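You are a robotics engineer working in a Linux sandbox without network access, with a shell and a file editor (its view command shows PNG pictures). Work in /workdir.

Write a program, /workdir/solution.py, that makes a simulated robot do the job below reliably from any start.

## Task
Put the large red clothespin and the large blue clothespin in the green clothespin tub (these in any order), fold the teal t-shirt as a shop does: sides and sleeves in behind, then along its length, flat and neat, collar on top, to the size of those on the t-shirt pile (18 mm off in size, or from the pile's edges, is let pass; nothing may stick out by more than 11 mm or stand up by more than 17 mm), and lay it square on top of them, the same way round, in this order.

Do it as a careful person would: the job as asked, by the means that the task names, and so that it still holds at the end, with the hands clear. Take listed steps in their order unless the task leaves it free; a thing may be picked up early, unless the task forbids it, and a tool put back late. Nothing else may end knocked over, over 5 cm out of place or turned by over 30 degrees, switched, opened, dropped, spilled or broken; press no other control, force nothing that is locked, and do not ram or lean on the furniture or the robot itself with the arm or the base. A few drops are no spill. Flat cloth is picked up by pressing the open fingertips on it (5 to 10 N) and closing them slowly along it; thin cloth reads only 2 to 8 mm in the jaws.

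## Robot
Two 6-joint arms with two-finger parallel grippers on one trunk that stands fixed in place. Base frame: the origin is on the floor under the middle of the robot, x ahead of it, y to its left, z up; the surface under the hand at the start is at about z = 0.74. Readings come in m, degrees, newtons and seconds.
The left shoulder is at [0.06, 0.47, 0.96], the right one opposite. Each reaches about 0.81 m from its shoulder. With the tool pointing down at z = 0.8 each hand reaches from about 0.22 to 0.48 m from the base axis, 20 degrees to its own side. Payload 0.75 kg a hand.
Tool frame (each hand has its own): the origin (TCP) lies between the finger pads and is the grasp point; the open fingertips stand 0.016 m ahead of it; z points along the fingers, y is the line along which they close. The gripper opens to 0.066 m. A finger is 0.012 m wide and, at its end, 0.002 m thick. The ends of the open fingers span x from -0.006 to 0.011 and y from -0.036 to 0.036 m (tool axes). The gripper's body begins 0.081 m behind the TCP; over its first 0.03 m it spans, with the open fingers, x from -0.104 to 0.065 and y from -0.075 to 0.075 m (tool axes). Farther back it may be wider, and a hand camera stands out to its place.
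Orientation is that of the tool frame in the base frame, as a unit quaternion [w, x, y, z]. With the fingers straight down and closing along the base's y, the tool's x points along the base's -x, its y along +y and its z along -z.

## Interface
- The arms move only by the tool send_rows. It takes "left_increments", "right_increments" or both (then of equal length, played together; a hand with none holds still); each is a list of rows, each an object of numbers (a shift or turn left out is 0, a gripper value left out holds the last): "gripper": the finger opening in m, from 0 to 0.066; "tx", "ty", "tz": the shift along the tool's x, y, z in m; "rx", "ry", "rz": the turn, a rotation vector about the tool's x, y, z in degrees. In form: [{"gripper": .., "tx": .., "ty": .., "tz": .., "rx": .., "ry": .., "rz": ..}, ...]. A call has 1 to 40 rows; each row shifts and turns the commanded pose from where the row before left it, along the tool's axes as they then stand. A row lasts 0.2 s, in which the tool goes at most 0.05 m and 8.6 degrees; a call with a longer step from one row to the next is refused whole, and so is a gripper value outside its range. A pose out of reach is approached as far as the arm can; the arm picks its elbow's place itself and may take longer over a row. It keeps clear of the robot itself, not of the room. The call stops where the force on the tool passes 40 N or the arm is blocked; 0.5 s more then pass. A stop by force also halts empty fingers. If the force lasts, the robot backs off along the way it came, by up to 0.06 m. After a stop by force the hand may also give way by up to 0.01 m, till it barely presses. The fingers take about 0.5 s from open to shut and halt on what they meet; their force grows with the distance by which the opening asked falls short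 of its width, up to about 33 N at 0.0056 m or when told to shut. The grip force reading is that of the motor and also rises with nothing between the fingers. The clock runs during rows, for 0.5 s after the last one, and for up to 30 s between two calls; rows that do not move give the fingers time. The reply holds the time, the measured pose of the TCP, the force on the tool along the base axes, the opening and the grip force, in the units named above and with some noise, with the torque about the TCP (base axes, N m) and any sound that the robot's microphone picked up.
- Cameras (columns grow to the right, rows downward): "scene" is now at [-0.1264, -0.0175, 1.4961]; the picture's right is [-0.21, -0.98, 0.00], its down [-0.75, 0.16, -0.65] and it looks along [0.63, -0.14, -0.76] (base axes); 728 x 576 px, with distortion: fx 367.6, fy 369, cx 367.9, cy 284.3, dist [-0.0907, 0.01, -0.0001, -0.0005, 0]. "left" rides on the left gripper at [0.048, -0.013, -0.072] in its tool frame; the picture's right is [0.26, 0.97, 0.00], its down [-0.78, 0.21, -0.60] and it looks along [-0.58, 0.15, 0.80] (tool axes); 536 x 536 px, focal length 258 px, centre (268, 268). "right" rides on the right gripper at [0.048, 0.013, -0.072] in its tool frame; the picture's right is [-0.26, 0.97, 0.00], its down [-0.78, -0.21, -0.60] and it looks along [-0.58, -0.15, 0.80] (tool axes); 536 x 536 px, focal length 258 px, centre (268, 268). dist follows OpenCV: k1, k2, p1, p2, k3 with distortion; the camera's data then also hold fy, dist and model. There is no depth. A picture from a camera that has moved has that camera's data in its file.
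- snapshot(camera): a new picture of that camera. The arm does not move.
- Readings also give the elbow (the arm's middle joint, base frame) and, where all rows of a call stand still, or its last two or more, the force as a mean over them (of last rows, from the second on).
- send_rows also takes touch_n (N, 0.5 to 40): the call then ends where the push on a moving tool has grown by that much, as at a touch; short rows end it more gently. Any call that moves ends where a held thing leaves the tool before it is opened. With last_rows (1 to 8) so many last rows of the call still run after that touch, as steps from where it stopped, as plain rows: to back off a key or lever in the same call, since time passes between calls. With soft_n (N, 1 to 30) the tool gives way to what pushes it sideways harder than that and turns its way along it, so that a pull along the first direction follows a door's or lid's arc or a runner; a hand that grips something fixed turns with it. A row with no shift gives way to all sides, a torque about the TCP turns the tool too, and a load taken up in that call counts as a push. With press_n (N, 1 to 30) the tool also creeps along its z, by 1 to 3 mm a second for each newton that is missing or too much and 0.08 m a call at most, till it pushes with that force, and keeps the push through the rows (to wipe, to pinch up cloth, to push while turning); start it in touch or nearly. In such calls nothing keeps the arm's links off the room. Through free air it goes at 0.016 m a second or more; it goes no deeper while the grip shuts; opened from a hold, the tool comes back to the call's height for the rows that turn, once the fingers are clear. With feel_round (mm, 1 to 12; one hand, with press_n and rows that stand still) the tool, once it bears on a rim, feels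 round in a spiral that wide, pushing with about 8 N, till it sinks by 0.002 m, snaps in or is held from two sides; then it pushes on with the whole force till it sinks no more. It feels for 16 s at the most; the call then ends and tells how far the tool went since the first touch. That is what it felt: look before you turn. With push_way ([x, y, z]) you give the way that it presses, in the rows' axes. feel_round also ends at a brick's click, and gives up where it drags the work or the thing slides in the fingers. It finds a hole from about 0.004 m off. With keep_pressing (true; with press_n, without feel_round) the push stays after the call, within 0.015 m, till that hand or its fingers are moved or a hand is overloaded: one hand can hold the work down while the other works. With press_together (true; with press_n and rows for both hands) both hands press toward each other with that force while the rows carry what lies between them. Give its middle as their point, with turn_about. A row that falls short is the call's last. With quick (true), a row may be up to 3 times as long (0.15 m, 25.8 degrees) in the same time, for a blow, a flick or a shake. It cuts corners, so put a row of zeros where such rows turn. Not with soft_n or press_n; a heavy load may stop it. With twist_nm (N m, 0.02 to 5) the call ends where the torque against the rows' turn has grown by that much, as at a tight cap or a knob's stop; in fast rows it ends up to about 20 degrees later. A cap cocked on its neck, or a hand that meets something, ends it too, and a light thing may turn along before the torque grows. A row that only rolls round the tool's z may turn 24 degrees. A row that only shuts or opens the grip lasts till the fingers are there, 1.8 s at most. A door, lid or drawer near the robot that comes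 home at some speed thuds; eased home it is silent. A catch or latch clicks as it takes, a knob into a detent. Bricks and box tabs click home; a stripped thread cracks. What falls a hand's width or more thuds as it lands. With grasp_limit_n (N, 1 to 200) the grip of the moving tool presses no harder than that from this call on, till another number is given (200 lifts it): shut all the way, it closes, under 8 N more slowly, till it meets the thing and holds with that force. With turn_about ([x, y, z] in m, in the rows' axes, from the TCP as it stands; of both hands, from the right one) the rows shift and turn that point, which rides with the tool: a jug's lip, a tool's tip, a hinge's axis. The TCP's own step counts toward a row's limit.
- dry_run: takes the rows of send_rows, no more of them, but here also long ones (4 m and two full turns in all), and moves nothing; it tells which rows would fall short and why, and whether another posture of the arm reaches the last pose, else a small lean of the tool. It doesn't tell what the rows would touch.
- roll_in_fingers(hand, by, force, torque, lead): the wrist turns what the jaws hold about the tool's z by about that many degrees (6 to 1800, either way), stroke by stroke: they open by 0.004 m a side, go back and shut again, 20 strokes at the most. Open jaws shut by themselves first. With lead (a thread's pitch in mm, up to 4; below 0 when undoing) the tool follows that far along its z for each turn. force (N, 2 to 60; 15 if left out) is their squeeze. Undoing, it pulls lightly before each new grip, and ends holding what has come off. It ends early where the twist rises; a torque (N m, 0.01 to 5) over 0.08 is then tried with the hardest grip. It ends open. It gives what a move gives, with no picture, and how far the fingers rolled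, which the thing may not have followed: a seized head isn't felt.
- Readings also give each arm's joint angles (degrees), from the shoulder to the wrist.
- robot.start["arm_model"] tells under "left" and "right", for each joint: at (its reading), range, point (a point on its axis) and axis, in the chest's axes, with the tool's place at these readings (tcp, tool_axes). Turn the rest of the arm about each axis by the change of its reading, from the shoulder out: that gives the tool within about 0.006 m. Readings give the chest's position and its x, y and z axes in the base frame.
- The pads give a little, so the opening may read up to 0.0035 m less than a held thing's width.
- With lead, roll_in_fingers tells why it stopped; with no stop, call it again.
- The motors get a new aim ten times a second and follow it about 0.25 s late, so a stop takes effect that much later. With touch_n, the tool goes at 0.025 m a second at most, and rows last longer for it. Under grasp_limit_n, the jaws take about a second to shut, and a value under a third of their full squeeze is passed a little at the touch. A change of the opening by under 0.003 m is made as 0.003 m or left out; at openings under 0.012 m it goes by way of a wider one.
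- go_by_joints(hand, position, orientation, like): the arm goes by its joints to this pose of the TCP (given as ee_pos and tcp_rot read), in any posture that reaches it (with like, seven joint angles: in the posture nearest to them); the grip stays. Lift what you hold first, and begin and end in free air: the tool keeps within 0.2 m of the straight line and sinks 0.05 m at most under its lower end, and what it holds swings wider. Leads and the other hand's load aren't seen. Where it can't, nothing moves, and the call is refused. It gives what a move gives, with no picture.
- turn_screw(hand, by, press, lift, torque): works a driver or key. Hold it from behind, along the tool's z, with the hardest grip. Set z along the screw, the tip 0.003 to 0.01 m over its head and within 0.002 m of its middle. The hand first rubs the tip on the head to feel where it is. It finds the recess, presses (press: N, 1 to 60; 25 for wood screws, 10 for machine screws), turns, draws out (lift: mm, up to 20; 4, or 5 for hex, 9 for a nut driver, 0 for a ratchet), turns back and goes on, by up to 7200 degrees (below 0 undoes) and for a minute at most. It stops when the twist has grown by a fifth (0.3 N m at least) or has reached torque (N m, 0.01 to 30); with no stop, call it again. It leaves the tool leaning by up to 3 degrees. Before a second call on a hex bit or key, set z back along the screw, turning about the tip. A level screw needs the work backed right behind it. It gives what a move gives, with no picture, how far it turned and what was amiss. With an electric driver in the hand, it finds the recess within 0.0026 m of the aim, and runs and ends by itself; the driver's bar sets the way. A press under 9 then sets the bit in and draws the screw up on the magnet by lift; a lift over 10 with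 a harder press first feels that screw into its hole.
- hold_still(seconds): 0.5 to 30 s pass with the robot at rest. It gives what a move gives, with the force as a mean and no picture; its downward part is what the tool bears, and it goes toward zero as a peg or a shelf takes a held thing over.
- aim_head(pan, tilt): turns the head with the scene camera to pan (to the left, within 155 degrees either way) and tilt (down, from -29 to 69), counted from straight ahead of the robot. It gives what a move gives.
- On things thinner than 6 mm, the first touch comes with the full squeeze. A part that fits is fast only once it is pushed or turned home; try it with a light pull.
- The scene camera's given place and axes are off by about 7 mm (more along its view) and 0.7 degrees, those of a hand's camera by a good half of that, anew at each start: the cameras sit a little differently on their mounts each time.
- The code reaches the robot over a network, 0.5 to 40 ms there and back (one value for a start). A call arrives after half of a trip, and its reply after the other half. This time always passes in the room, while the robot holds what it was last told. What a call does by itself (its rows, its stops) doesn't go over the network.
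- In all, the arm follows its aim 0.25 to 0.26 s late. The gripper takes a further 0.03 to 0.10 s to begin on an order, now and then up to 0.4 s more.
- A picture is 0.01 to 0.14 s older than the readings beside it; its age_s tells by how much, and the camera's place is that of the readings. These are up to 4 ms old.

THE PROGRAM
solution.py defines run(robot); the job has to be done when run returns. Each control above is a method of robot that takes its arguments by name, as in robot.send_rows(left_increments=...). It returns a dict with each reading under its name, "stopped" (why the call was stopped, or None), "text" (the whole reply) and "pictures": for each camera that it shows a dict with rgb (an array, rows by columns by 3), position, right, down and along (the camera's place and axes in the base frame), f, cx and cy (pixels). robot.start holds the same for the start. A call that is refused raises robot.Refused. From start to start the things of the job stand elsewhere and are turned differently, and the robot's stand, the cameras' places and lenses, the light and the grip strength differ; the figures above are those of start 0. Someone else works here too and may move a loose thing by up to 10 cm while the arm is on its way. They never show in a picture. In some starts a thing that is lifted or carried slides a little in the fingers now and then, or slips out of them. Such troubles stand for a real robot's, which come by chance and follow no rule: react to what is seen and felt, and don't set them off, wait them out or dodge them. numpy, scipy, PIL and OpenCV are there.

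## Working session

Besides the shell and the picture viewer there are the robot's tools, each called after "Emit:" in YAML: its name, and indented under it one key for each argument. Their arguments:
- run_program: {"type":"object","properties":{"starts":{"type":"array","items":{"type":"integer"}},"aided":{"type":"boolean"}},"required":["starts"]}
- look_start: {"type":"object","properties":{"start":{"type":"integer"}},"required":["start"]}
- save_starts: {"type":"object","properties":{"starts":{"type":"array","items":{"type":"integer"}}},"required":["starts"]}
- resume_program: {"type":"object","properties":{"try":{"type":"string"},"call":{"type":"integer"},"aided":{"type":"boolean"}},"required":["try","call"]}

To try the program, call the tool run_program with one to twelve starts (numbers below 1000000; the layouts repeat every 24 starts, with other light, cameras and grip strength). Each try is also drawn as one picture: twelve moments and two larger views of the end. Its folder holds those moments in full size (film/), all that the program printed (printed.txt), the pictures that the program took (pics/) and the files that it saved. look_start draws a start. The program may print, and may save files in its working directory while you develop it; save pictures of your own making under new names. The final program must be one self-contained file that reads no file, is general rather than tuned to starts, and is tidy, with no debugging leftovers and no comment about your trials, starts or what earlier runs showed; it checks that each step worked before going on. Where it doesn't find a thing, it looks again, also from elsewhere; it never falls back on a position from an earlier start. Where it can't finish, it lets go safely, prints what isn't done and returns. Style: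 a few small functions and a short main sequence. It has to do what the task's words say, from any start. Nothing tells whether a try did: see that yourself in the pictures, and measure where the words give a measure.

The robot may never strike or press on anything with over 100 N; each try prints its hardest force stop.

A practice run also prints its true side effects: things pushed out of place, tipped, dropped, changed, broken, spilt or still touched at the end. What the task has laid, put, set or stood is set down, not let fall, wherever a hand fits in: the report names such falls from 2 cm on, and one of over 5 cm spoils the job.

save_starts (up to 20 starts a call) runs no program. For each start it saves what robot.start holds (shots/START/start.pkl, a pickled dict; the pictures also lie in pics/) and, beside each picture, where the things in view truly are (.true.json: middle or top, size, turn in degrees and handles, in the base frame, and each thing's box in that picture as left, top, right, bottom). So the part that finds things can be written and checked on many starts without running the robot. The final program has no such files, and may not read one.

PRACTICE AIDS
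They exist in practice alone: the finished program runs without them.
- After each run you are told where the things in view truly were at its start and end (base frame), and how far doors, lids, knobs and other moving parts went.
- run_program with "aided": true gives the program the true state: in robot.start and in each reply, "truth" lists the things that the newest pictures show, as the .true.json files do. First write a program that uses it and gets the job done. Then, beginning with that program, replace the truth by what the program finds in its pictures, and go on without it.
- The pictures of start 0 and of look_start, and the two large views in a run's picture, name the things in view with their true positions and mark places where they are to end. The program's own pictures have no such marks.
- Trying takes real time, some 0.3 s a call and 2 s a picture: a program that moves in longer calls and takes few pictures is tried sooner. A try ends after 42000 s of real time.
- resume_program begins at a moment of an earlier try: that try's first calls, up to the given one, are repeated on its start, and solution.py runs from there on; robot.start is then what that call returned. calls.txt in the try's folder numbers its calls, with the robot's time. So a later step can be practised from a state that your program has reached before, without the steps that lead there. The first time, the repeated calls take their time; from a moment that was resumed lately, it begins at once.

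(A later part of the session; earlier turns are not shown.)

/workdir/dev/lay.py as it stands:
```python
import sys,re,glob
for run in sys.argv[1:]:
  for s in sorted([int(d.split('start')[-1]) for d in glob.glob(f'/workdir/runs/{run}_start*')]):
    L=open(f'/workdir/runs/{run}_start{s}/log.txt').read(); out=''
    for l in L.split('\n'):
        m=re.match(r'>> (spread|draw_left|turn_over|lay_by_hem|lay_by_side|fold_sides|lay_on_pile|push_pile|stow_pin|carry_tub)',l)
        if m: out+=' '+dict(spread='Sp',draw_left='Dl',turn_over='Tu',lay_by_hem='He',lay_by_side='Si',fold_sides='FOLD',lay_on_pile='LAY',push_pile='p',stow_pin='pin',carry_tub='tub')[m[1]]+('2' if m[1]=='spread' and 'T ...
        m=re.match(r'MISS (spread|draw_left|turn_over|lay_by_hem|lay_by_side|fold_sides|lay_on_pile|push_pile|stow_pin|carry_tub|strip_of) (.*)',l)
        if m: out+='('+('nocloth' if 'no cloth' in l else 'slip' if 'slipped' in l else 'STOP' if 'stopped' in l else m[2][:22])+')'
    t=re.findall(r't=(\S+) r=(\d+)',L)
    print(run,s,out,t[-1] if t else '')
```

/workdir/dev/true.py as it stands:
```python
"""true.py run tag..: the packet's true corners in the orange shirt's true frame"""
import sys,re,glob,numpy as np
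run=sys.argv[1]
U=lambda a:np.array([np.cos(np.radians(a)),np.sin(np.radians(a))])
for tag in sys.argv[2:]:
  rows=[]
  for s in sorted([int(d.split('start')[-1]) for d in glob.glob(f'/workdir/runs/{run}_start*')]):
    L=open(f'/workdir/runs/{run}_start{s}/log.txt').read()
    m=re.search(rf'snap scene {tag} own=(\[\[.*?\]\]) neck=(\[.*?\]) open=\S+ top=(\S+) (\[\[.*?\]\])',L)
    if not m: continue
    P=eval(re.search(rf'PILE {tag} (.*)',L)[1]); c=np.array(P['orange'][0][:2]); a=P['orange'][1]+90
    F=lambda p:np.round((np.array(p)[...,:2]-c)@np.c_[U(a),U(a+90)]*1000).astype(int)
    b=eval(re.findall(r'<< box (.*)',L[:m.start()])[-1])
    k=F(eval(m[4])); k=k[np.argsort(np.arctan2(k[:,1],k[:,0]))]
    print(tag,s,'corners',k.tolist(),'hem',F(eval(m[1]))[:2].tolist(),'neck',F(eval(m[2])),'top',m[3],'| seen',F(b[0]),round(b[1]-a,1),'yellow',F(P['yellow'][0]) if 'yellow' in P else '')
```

```bash
cd /workdir; cp -r src src_029; python3 dev/lay.py 029; python3 dev/true.py 029 end1; for s in 6 26 31 32 33 35 36 41 42 44 45 46; do echo -n "$s: "; grep -e 'edges drape_ev' -e TOGO runs/029_start$s/log.txt | sed 's/   edges drape_evenly//; s/TOGO left/|/; s/TOGO right//' | tr '\n' ' '; grep DRAPE runs/029_start$s/log.txt | grep -o "'skew': [-0-9.]*" | cut -d' ' -f2 | tr '\n' ' '; echo; done; COLS=4 RES=0.00075 python3 dev/pk.py 029 all end1
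```

```text
029 6  pin pin tub Sp He Si- Si Si FOLD p p p LAY p p p tub ('391.0', '5042')
029 26  pin pin tub Sp He Si- FOLD p p p LAY p p p tub ('336.1', '3779')
029 31  pin pin tub Sp Tu Tu Tu Tu Sp He Si- FOLD p p p LAY p p p tub ('473.0', '6081')
029 32  pin pin tub Sp He Si- FOLD p p p LAY p p tub ('321.0', '3835')
029 33  pin pin tub Sp He Si- FOLD p p p LAY p p p tub ('348.0', '4229')
029 35  pin pin tub Sp He Si- FOLD p p LAY p p tub ('343.6', '4901')
029 36  pin pin tub Sp He Si- FOLD p p LAY p p tub ('294.4', '3203')
029 41  pin pin tub Sp He Si- FOLD p p LAY p p tub ('314.5', '4121')
029 42  pin pin tub Sp He Si- FOLD p p p LAY p p p tub ('344.0', '4312')
029 44  pin pin tub Sp He Si- FOLD p p LAY p p tub ('317.7', '4003')
029 45  pin pin tub Sp He Si- Si Si FOLD p p p LAY p p tub ('400.6', '5016')
029 46  pin pin tub Sp He Si- FOLD p p p LAY p p p tub ('330.9', '4027')
end1 6 corners [[-124, -96], [114, -99], [128, 110], [-105, 96]] hem [[132, 80], [114, -70]] neck [ 97 -26] top 0.812 | seen [4 0] 0.8 yellow [9 0]
end1 26 corners [[-114, -96], [122, -90], [116, 118], [-109, 88]] hem [[134, 75], [126, -35]] neck [106  -6] top 0.812 | seen [-4 -3] 0.8 yellow [9 1]
end1 31 corners [[-111, -95], [100, -108], [126, 103], [-109, 91]] hem [[127, 84], [123, -38]] neck [114   2] top 0.812 | seen [4 0] 1.4 yellow [9 0]
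end1 32 corners [[-112, -111], [92, -118], [119, 106], [-115, 79]] hem [[130, 70], [122, -34]] neck [107  -8] top 0.812 | seen [-1 -4] 1.1 yellow [12  2]
end1 33 corners [[-116, -104], [84, -114], [117, 81], [-111, 100]] hem [[120, 29], [116, -38]] neck [100  -5] top 0.812 | seen [-2 -2] 0.6 yellow [11 -2]
end1 35 corners [[-115, -97], [107, -90], [107, 89], [-127, 91]] hem [[116, 46], [111, -50]] neck [83 38] top 0.815 | seen [-4  0] -0.4 yellow [10 -1]
end1 36 corners [[-114, -84], [91, -110], [123, 104], [-110, 97]] hem [[128, 64], [117, -39]] neck [112   1] top 0.814 | seen [-4  0] 0.6 yellow [12 -5]
end1 41 corners [[-115, -98], [126, -87], [130, 112], [-103, 98]] hem [[132, 76], [125, -47]] neck [107  -9] top 0.813 | seen [-1 -6] 1.1 yellow [11  2]
end1 42 corners [[-112, -110], [124, -88], [119, 111], [-107, 89]] hem [[130, 57], [118, -41]] neck [109 -13] top 0.816 | seen [ 2 -1] 0.4 yellow [12 -2]
end1 44 corners [[-110, -98], [86, -86], [72, 104], [-118, 98]] hem [[110, 24], [98, -61]] neck [84  2] top 0.828 | seen [-6 -8] 1.2 yellow [12  0]
end1 45 corners [[-107, -96], [109, -106], [97, 125], [-131, 78]] hem [[114, 82], [113, -62]] neck [91 19] top 0.826 | seen [-3 -2] 0.4 yellow [9 0]
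end1 46 corners [[-118, -79], [113, -91], [113, 102], [-111, 104]] hem [[116, 59], [120, -78]] neck [90 -4] top 0.815 | seen [-5  3] -0.3 yellow [10 -4]
6:  [[-109, 109], [-107, 111], [-102, 114]]  [[-108, 112], [-109, 114], [-105, 121]]  [[-112, 108], [-114, 112], [-110, 115]] | 24  20 | 6  3 | 3  2 -0.006 -0.004 0.003 
26:  [[-102, 107], [-103, 107], [-104, 111]]  [[-105, 110], [-108, 111], [-110, 117]] | 11  11 | 5  2 | 4  2 -0.006 -0.003 
31:  [[-100, 23], [-101, 95], [-101, 97]]  [[-96, 25], [-95, 110], [-94, 110]]  [[-100, 26], [-100, 100], [-99, 100]]  [[-104, 20], [-104, 97], [-103, 101]] | 26  16 | 8  4 | 4  3 -0.006 -0.008 -0.001 -0.001 
32:  [[-94, 111], [-94, 112], [-93, 116]]  [[-106, 112], [-106, 120], [-105, 127]]  [[-110, 105], [-112, 108], [-110, 110]] | 16  9 | 7  3 | 2  0 -0.006 0.005 0.012 
33:  [[-99, 99], [-99, 100], [-98, 99]]  [[-102, 112], [-101, 113], [-100, 112]] | 11  19 | 2  1 | 1  3 -0.006 -0.006 
35:  [[-89, 93], [-87, 92], [-83, 87]]  [[-95, 93], [-93, 95], [-92, 95]]  [[-94, 97], [-92, 99], [-92, 101]]  [[-101, 94], [-100, 97], [-98, 98]] | -1  14 | -1  3 | -3  0 -0.006 -0.004 -0.003 0.001 
36:  [[-110, 92], [-114, 91], [-113, 88]]  [[-106, 104], [-112, 105], [-113, 109]] | 8  7 | 3  4 | 3  2 -0.006 -0.017 
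41:  [[-105, 28], [-105, 109], [-104, 111]]  [[-105, 32], [-104, 118], [-101, 122]]  [[-105, 28], [-102, 113], [-97, 114]] | 23  9 | 9  3 | 5  3 -0.006 -0.003 0.006 
42:  [[-92, 113], [-91, 117], [-87, 121]]  [[-101, 109], [-101, 114], [-98, 119]]  [[-104, 50], [-103, 104], [-104, 110]] | 16  17 | 4  3 | 1  2 -0.006 0.008 0.012 
44:  [[-101, 99], [-102, 100], [-104, 96]]  [[-100, 107], [-101, 108], [-103, 103]] | 6  20 | 2  2 | 0  1 -0.006 -0.008 
45:  [[-116, 124], [-110, 126], [-104, 131]]  [[-116, 111], [-112, 117], [-102, 119]] | 16  -2 | 10  -2 | -6  0 -0.006 0.002 
46:  [[-97, 106], [-101, 108], [-101, 108]]  [[-103, 121], [-106, 124], [-105, 124]]  [[-110, 100], [-110, 99], [-104, 99]] | 4  -5 | 2  -5 | 2  -3 -0.006 -0.003 0.007 
```

View /tmp/m.png

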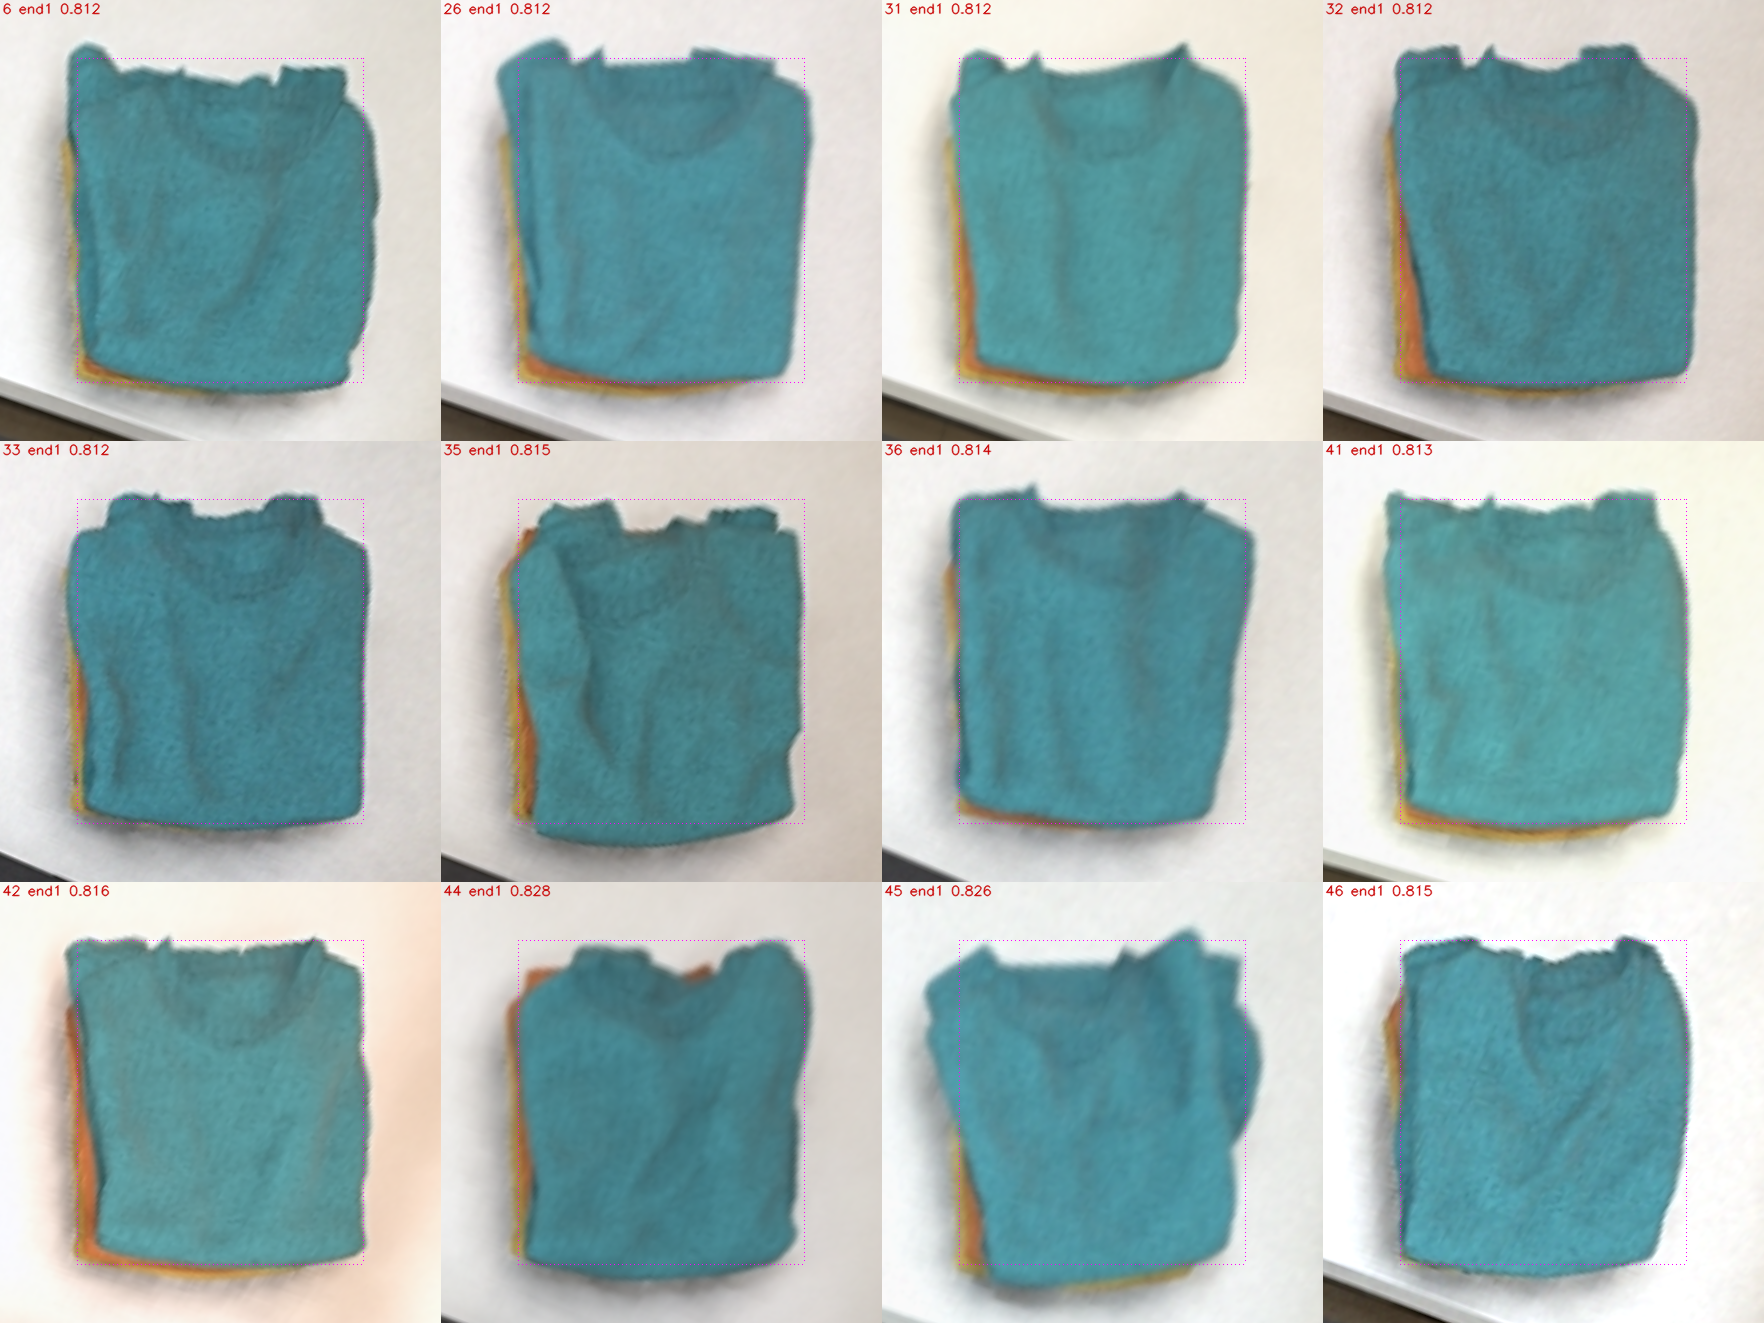

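```bash
cd /workdir; COLS=6 python3 dev/view.py 029 all foldontopile0 0.24 0.66 -0.17 0.43 0.0019 0.748; cp /tmp/m.png /tmp/m2.png; COLS=6 RES=0.0011 python3 dev/pk.py 029 35,44,45,46 drapeevenly0,drapeevenly1,drapeevenly2,pulled,end0,end1; cp /tmp/m.png /tmp/m3.png; COLS=6 python3 dev/view.py 029 all @topR 0 0.3 0 0.3 0.001; for s in 6 26 31 32 33 35 36 41 42 44 45 46; do echo -n "$s: "; grep -e 'tips_aside' -e 'edges fold_sides' runs/029_start$s/log.txt | tr '\n' ' '; grep -A14 '>> take_middle' runs/029_start$s/log.txt | grep -o 'w=0.00[0-9]*' | tr '\n' ' '; grep -E 'snap scene (drapeevenly|pulled|end)' runs/029_start$s/log.txt | grep -o 'top=[0-9.]*' | cut -c7- | tr '\n' ' '; echo; done
```

```text
6:    edges fold_sides [[-76, 110], [-74, 112]]    edges fold_sides [[-68, 129], [-61, 132]] << tips_aside -0.008 << tips_aside 0.006 w=0.0076 w=0.0053 w=0.0068 w=0.0068 w=0.0065 w=0.0061 w=0.0065 84 841 841 831 819 812 
26:    edges fold_sides [[-86, 113], [-83, 112]] << tips_aside -0.004 << tips_aside 0.0 w=0.0068 w=0.0072 w=0.0065 w=0.0068 w=0.0053 w=0.0065 835 834 822 817 812 
31:    edges fold_sides [[-82, 123], [-78, 122]]    edges fold_sides [[-81, 112], [-79, 111]] << tips_aside -0.007 << tips_aside 0.003 w=0.0062 w=0.0039 w=0.0041 w=0.0041 w=0.0048 w=0.0039 84 842 839 84 83 818 812 
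32:    edges fold_sides [[-89, 109], [-81, 113]] << tips_aside -0.008 << tips_aside 0.005 w=0.0078 w=0.0061 w=0.0065 w=0.0054 w=0.0061 w=0.0054 84 841 837 828 816 812 
33:    edges fold_sides [[-92, 107], [-93, 108]] << tips_aside 0.001 << tips_aside 0.001 w=0.0073 w=0.004 w=0.0088 w=0.0066 w=0.0068 w=0.0066 w=0.0068 839 839 831 817 812 
35:    edges fold_sides [[-89, 115], [-89, 114]]    edges fold_sides [[-94, 100], [-94, 99]] << tips_aside 0.012 << tips_aside -0.008 w=0.0059 w=0.0041 w=0.0048 w=0.0056 w=0.0048 844 844 843 845 835 827 815 
36:    edges fold_sides [[-77, 115], [-77, 115]] << tips_aside 0.006 << tips_aside -0.003 w=0.0072 w=0.0064 w=0.0055 w=0.0061 w=0.0055 833 834 826 815 814 
41:    edges fold_sides [[-87, 111], [-85, 114]] << tips_aside -0.008 << tips_aside 0.011 w=0.0084 w=0.0059 w=0.0067 w=0.0051 w=0.0065 w=0.0049 835 833 836 826 817 813 
42:    edges fold_sides [[-87, 114], [-85, 114]] << tips_aside -0.003 << tips_aside 0.001 w=0.0068 w=0.0057 w=0.0061 w=0.0053 w=0.0049 w=0.0053 842 841 841 828 819 816 
44:    edges fold_sides [[-90, 110], [-87, 111]] << tips_aside 0.006 << tips_aside -0.007 w=0.0067 w=0.0036 w=0.0099 w=0.0055 w=0.0061 w=0.0053 w=0.0059 841 842 836 836 828 
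45:    edges fold_sides [[-117, 110], [-107, 112]]    edges fold_sides [[-104, 80], [-93, 81]]    edges fold_sides [[-116, 106], [-109, 109]]    edges fold_sides [[-97, 76], [-93, 78]] << tips_aside 0.009 << tips_aside -0.003 w=0.0066 w=0.0065 w=0.006 w=0.006 w=0.0058 w=0.0056 838 841 828 829 826 
46:    edges fold_sides [[-81, 113], [-76, 113]] << tips_aside 0.009 << tips_aside -0.01 w=0.0066 w=0.0022 w=0.0066 w=0.0055 w=0.0062 w=0.0055 w=0.0048 839 84 84 829 822 815 
```

View /tmp/m2.png

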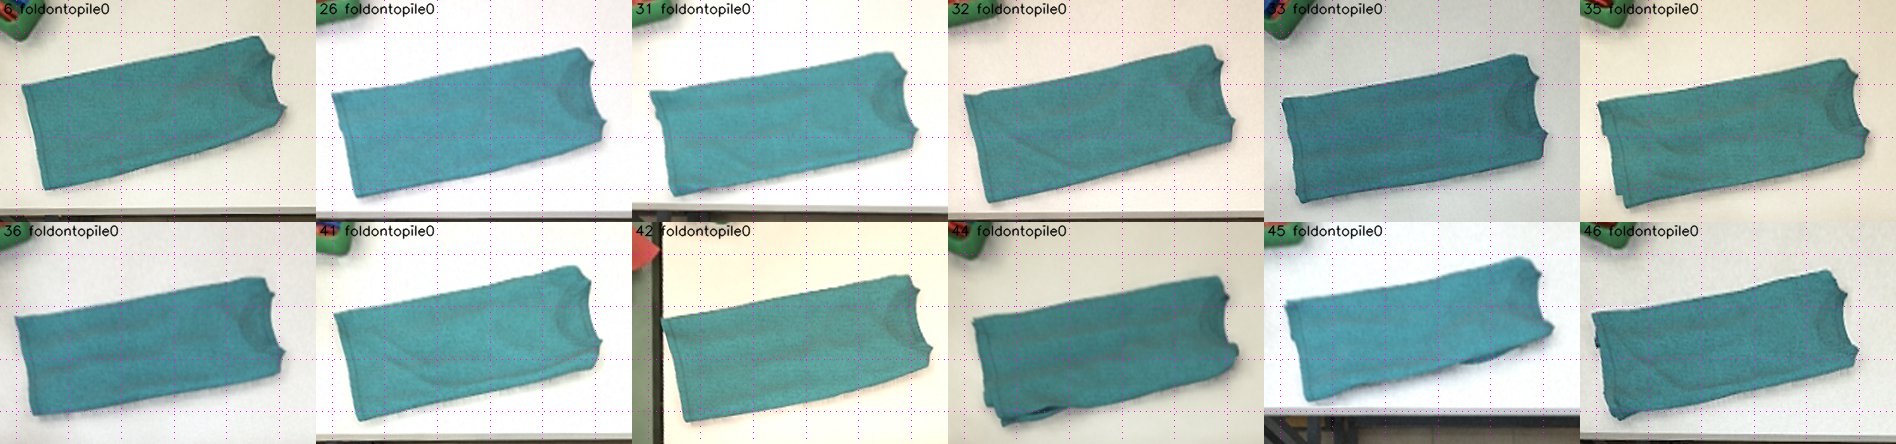

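View /tmp/m3.png

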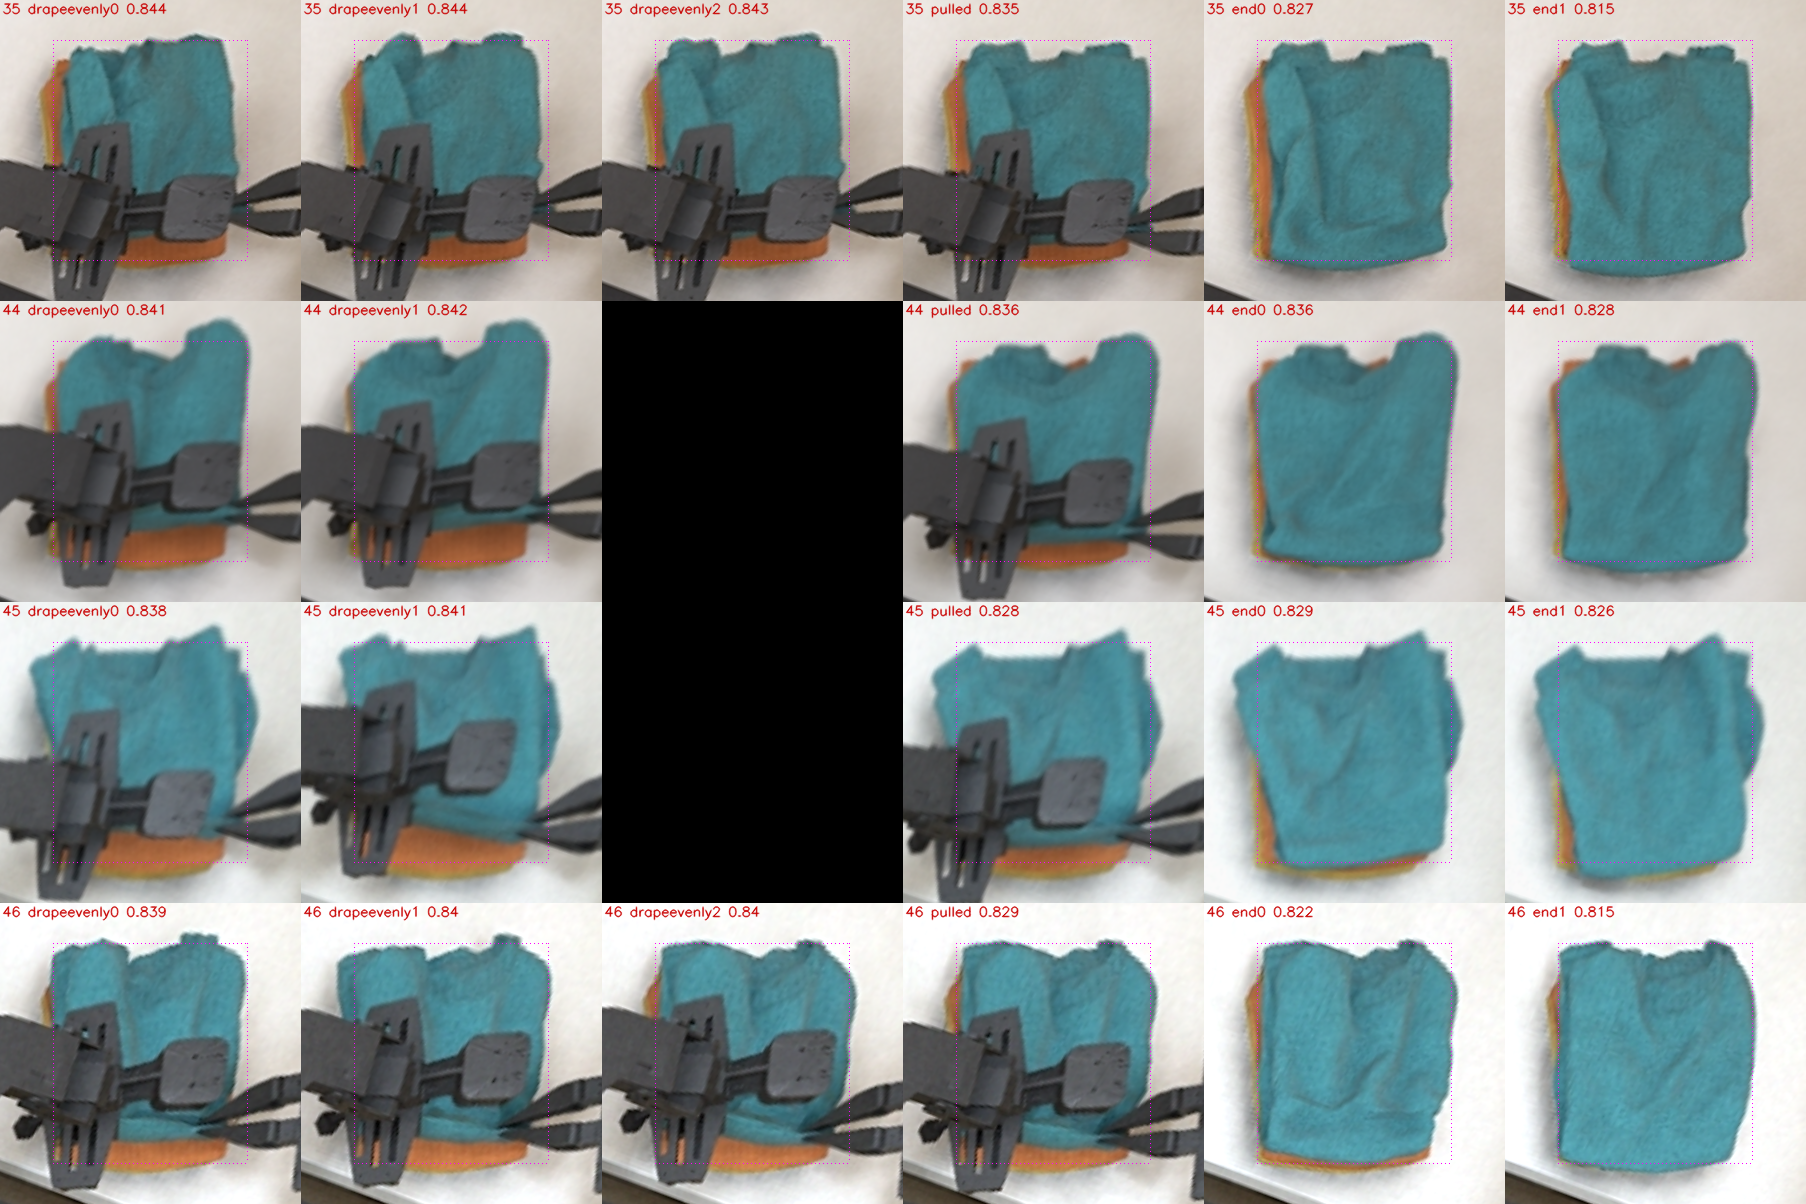

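View /tmp/m.png

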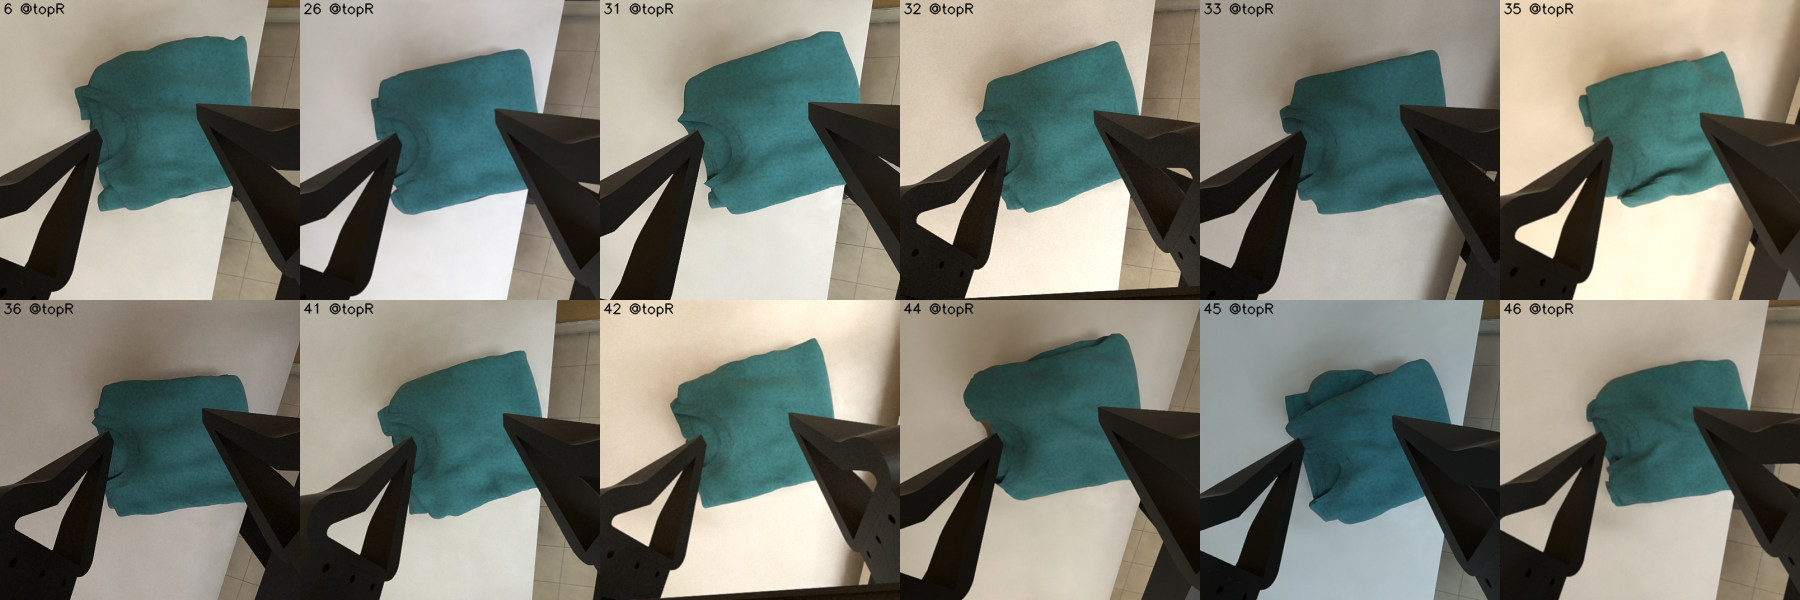

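```bash
cd /workdir; COLS=5 python3 dev/view.py 029 44,45,6 layout2,layout3,layout4,layout5,foldsides0,foldsides1,foldsides2,foldsides3,foldontopile0,layout1 0.2 0.8 -0.27 0.43 0.0019 0.746; for s in 44 45; do grep -v -e PILE runs/029_start$s/log.txt | sed -n '/>> fold_sides/,/<< strip_of/p' | cut -c1-230; echo; done
```

```text
>> fold_sides ['S', 'pic']
<< hem_angle [-87, 0.008]
<< fold_lines [[0.41, 0.245, 0.0], -84.49, [0.439, -0.233, 0.0]]
>> pinch ['pic', {'left': [0.502, 0.238, 0.0], 'right': [0.524, -0.199, 0.0]}, {'left': -84.49, 'right': 95.51}, 0.003]
#80 t=153.9 r=1273 l [0.503 0.234 0.788] [-84   0  -1] err=[ 1 -2  5] F=[-1.0, -0.4, 2.9] w=0.0412
#80 t=153.9 r=1273 r [ 0.523 -0.194  0.785] [95  0  1] err=[-1  3  2] F=[-2.8, -0.9, 2.4] w=0.0407
#81 snap left takefarfoldL0 
<< offset [-0.001, 0.003, -0.0]
#82 snap right takefarfoldR0 
<< offset [-0.001, -0.006, -0.0]
#83 t=156.1 r=1306 l [0.509 0.231 0.759] [-85   1  -1] err=[ 9 -9 19] F=[-7.0, 3.7, 19.8] w=0.0063
#83 t=156.1 r=1306 r [ 0.527 -0.193  0.756] [95  1  2] err=[ 4 11 13] F=[-1.3, -0.1, 13.7] w=0.004
<< pinch {'left': [0.5, 0.242, 0.0], 'right': [0.523, -0.207, 0.0]}
#84 t=157.6 r=1342 l [0.451 0.238 0.893] [-85  -1   0] err=[ 2 -7 -7] F=[8.5, -6.6, -1.4] w=0.0032
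#84 t=157.6 r=1342 r [ 0.49  -0.213  0.889] [96 -2  0] err=[ -4   4 -11] F=[4.6, 4.5, -2.4] w=0.0034
#85 t=166.3 r=1530 l [0.43  0.369 0.791] [-80   0  -1] err=[-33 -13  23] F=[-7.3, -0.2, 3.2] w=0.0032
#85 t=166.3 r=1530 r [ 0.506 -0.074  0.788] [100   3   3] err=[-37   1  20] F=[-10.4, -6.7, 1.7] w=0.0034
#86 t=167.2 r=1552 l [0.462 0.373 0.768] [-80   0  -1] err=[-1 -9  0] F=[-6.6, -0.4, 2.7] w=0.0032
#86 t=167.2 r=1552 r [ 0.537 -0.068  0.767] [100   7   7] err=[-7  6 -1] F=[-13.5, -10.4, 2.9] w=0.0032
#87 snap scene foldsides0 own=[[0.426, 0.377, 0.742], [0.287, 0.338, 0.742], [0.435, 0.019, 0.747], [0.387, -0.012, 0.764]] neck=[0.464, -0.09, 0.742] open=0.49 top=0.771  [-0.006 -0.016  0.   ]
   edges fold_sides [[-90, 110], [-87, 111]]
#88 t=168.8 r=1590 l [0.462 0.375 0.768] [-80  -1  -1] err=[-1 -7 -3] F=[-4.1, -0.4, 0.3] w=0.022
#88 t=168.8 r=1590 r [ 0.539 -0.071  0.767] [100   8   7] err=[-4  4 -4] F=[-11.5, -8.0, -0.2] w=0.022
#89 t=172.4 r=1611 l [0.334 0.498 0.995] [-1  0 -1] err=[ 4 -2 -5] F=[6.7, -0.1, 1.1] w=0.022
#89 t=172.4 r=1611 r [ 0.33  -0.496  0.993] [ 0 -1  1] err=[ 0  4 -7] F=[6.9, 0.4, 0.6] w=0.022
#90 snap scene foldontopile0 own=[[0.424, 0.372, 0.742], [0.287, 0.337, 0.742], [0.435, 0.019, 0.748], [0.386, -0.012, 0.763]] neck=[0.462, -0.089, 0.742] open=0.51 top=0.768  [-0.006 -0.016  0.   ]
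   edges strip_of [[-102, 101], [-99, 98]]
<< strip_of ['[..]', -78.378, [0.417, 0.119, 0.0]]

>> fold_sides ['S', 'pic']
<< hem_angle [-90, 0.007]
<< fold_lines [[0.45, 0.222, 0.0], -90.0, [0.438, -0.259, 0.0]]
>> pinch ['pic', {'left': [0.541, 0.208, 0.0], 'right': [0.526, -0.233, 0.0]}, {'left': -90.0, 'right': 90.0}, 0.003]
#96 t=200.9 r=1820 l [0.541 0.209 0.785] [-89  -1   0] err=[0 3 2] F=[-10.3, 6.1, 2.6] w=0.0411
#96 t=200.9 r=1820 r [ 0.524 -0.231  0.786] [89  0  0] err=[-2  0  3] F=[-3.8, -2.5, 2.6] w=0.0415
#97 snap left takefarfoldL0 
<< offset [0.002, -0.002, -0.0]
#98 snap right takefarfoldR0 
<< offset [-0.0, 0.001, -0.0]
#99 t=203.6 r=1875 l [0.549 0.2   0.759] [-90   1  -1] err=[ 7 -3 17] F=[-3.0, 2.3, 13.2] w=0.0053
#99 t=203.6 r=1875 r [ 0.532 -0.225  0.759] [90  1  1] err=[ 5  5 18] F=[-7.8, -4.9, 15.3] w=0.0051
<< pinch {'left': [0.542, 0.204, 0.0], 'right': [0.526, -0.232, 0.0]}
#100 t=205.1 r=1913 l [0.497 0.211 0.893] [-90  -1   0] err=[ 3  0 -7] F=[11.6, -7.0, -0.2] w=0.0032
#100 t=205.1 r=1913 r [ 0.491 -0.239  0.891] [90 -1  0] err=[-3  0 -9] F=[7.4, 3.7, -1.5] w=0.0032
#101 t=213.7 r=2114 l [0.477 0.368 0.802] [-80  -1  -1] err=[-50 -14  33] F=[-7.4, 1.2, 1.6] w=0.0032
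#101 t=213.7 r=2114 r [ 0.554 -0.067  0.8  ] [100  12  10] err=[-51  -5  32] F=[-7.7, -6.6, 1.6] w=0.0032
#102 t=214.8 r=2150 l [0.524 0.376 0.769] [-80  -1  -1] err=[-3 -6  1] F=[-9.2, 1.0, 1.1] w=0.0032
#102 t=214.8 r=2150 r [ 0.6   -0.059  0.766] [100  21  17] err=[-5  3 -2] F=[-13.4, -9.4, 3.4] w=0.0032
#103 snap scene foldsides0 own=[[0.479, 0.385, 0.748], [0.35, 0.348, 0.742], [0.466, 0.012, 0.746], [0.44, -0.011, 0.761]] neck=[0.541, -0.083, 0.742] open=0.55 top=0.773  [-0.004 -0.01   0.   ]
   edges fold_sides [[-117, 110], [-107, 112]]
#104 t=223.6 r=2385 l [0.462 0.368 0.787] [-80   0  -1] err=[-35  -9  19] F=[-6.8, 0.5, 2.0] w=0.0032
#104 t=223.6 r=2385 r [ 0.54  -0.067  0.788] [100   9   8] err=[-35   0  20] F=[2.1, 1.7, 2.0] w=0.0032
#105 t=224.6 r=2414 l [0.494 0.373 0.77 ] [-80   0  -1] err=[-3 -4  2] F=[-8.8, 0.2, 2.4] w=0.0032
#105 t=224.6 r=2414 r [ 0.571 -0.064  0.767] [100  15  12] err=[-5  2 -1] F=[-13.2, -9.9, 2.1] w=0.0032
#106 snap scene foldsides1 own=[[0.451, 0.381, 0.747], [0.356, 0.351, 0.742], [0.494, 0.017, 0.746], [0.418, -0.009, 0.754]] neck=[0.51, -0.089, 0.742] open=0.47 top=0.771  [-0.004 -0.01   0.   ]
   edges fold_sides [[-104, 80], [-93, 81]]
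#107 t=233.3 r=2654 l [0.475 0.368 0.799] [-80   0  -1] err=[-49 -13  31] F=[-6.6, 1.0, 1.4] w=0.0032
#107 t=233.3 r=2654 r [ 0.552 -0.068  0.797] [100  11   9] err=[-50  -6  29] F=[-12.7, -10.6, 1.8] w=0.0032
#108 t=234.5 r=2689 l [0.521 0.376 0.769] [-80   0  -1] err=[-3 -6  1] F=[-7.7, 1.3, 2.8] w=0.0032
#108 t=234.5 r=2689 r [ 0.597 -0.059  0.766] [100  21  16] err=[-5  3 -2] F=[-9.7, -5.1, 3.1] w=0.0032
#109 snap scene foldsides2 own=[[0.478, 0.385, 0.747], [0.354, 0.352, 0.742], [0.473, 0.01, 0.746], [0.438, -0.009, 0.762]] neck=[0.537, -0.084, 0.742] open=0.54 top=0.77  [-0.004 -0.01   0.   ]
   edges fold_sides [[-116, 106], [-109, 109]]
#110 t=243.4 r=2962 l [0.462 0.366 0.785] [-80   0  -1] err=[-33 -10  17] F=[-7.3, 1.4, 1.7] w=0.0032
#110 t=243.4 r=2962 r [ 0.537 -0.07   0.783] [100   8   7] err=[-36  -3  15] F=[-13.2, -10.4, 2.5] w=0.0031
#111 t=244.3 r=2999 l [0.492 0.371 0.768] [-80   0  -1] err=[-2 -5  0] F=[-8.2, -0.1, 2.6] w=0.0032
#111 t=244.3 r=2999 r [ 0.57  -0.064  0.77 ] [100  14  12] err=[-3  4  2] F=[-0.5, 1.1, 3.6] w=0.0031
#112 snap scene foldsides3 own=[[0.45, 0.381, 0.747], [0.388, 0.353, 0.742], [0.487, 0.011, 0.744], [0.419, -0.008, 0.756]] neck=[0.51, -0.09, 0.742] open=0.46 top=0.773  [-0.004 -0.01   0.   ]
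   edges fold_sides [[-97, 76], [-93, 78]]
#113 t=245.4 r=3049 l [0.492 0.372 0.769] [-80  -1   0] err=[-2 -4 -2] F=[-6.9, 1.9, -0.5] w=0.0224
#113 t=245.4 r=3049 r [ 0.571 -0.064  0.77 ] [100  14  12] err=[-2  4 -2] F=[2.7, 2.5, 0.3] w=0.0218
#114 t=249.0 r=3085 l [0.333 0.496 0.998] [ 0  0 -1] err=[ 3 -4 -2] F=[6.4, 0.3, 0.9] w=0.0224
#114 t=249.0 r=3085 r [ 0.335 -0.496  0.997] [1 0 1] err=[ 5  4 -3] F=[6.1, 0.0, 1.3] w=0.0218
#115 snap scene foldontopile0 own=[[0.447, 0.38, 0.747], [0.387, 0.352, 0.742], [0.486, 0.011, 0.744], [0.418, -0.008, 0.755]] neck=[0.507, -0.092, 0.742] open=0.47 top=0.772  [-0.004 -0.01   0.   ]
   edges strip_of [[-89, 85], [-83, 85]]
<< strip_of ['[..]', -78.848, [0.46, 0.124, 0.0]]
```

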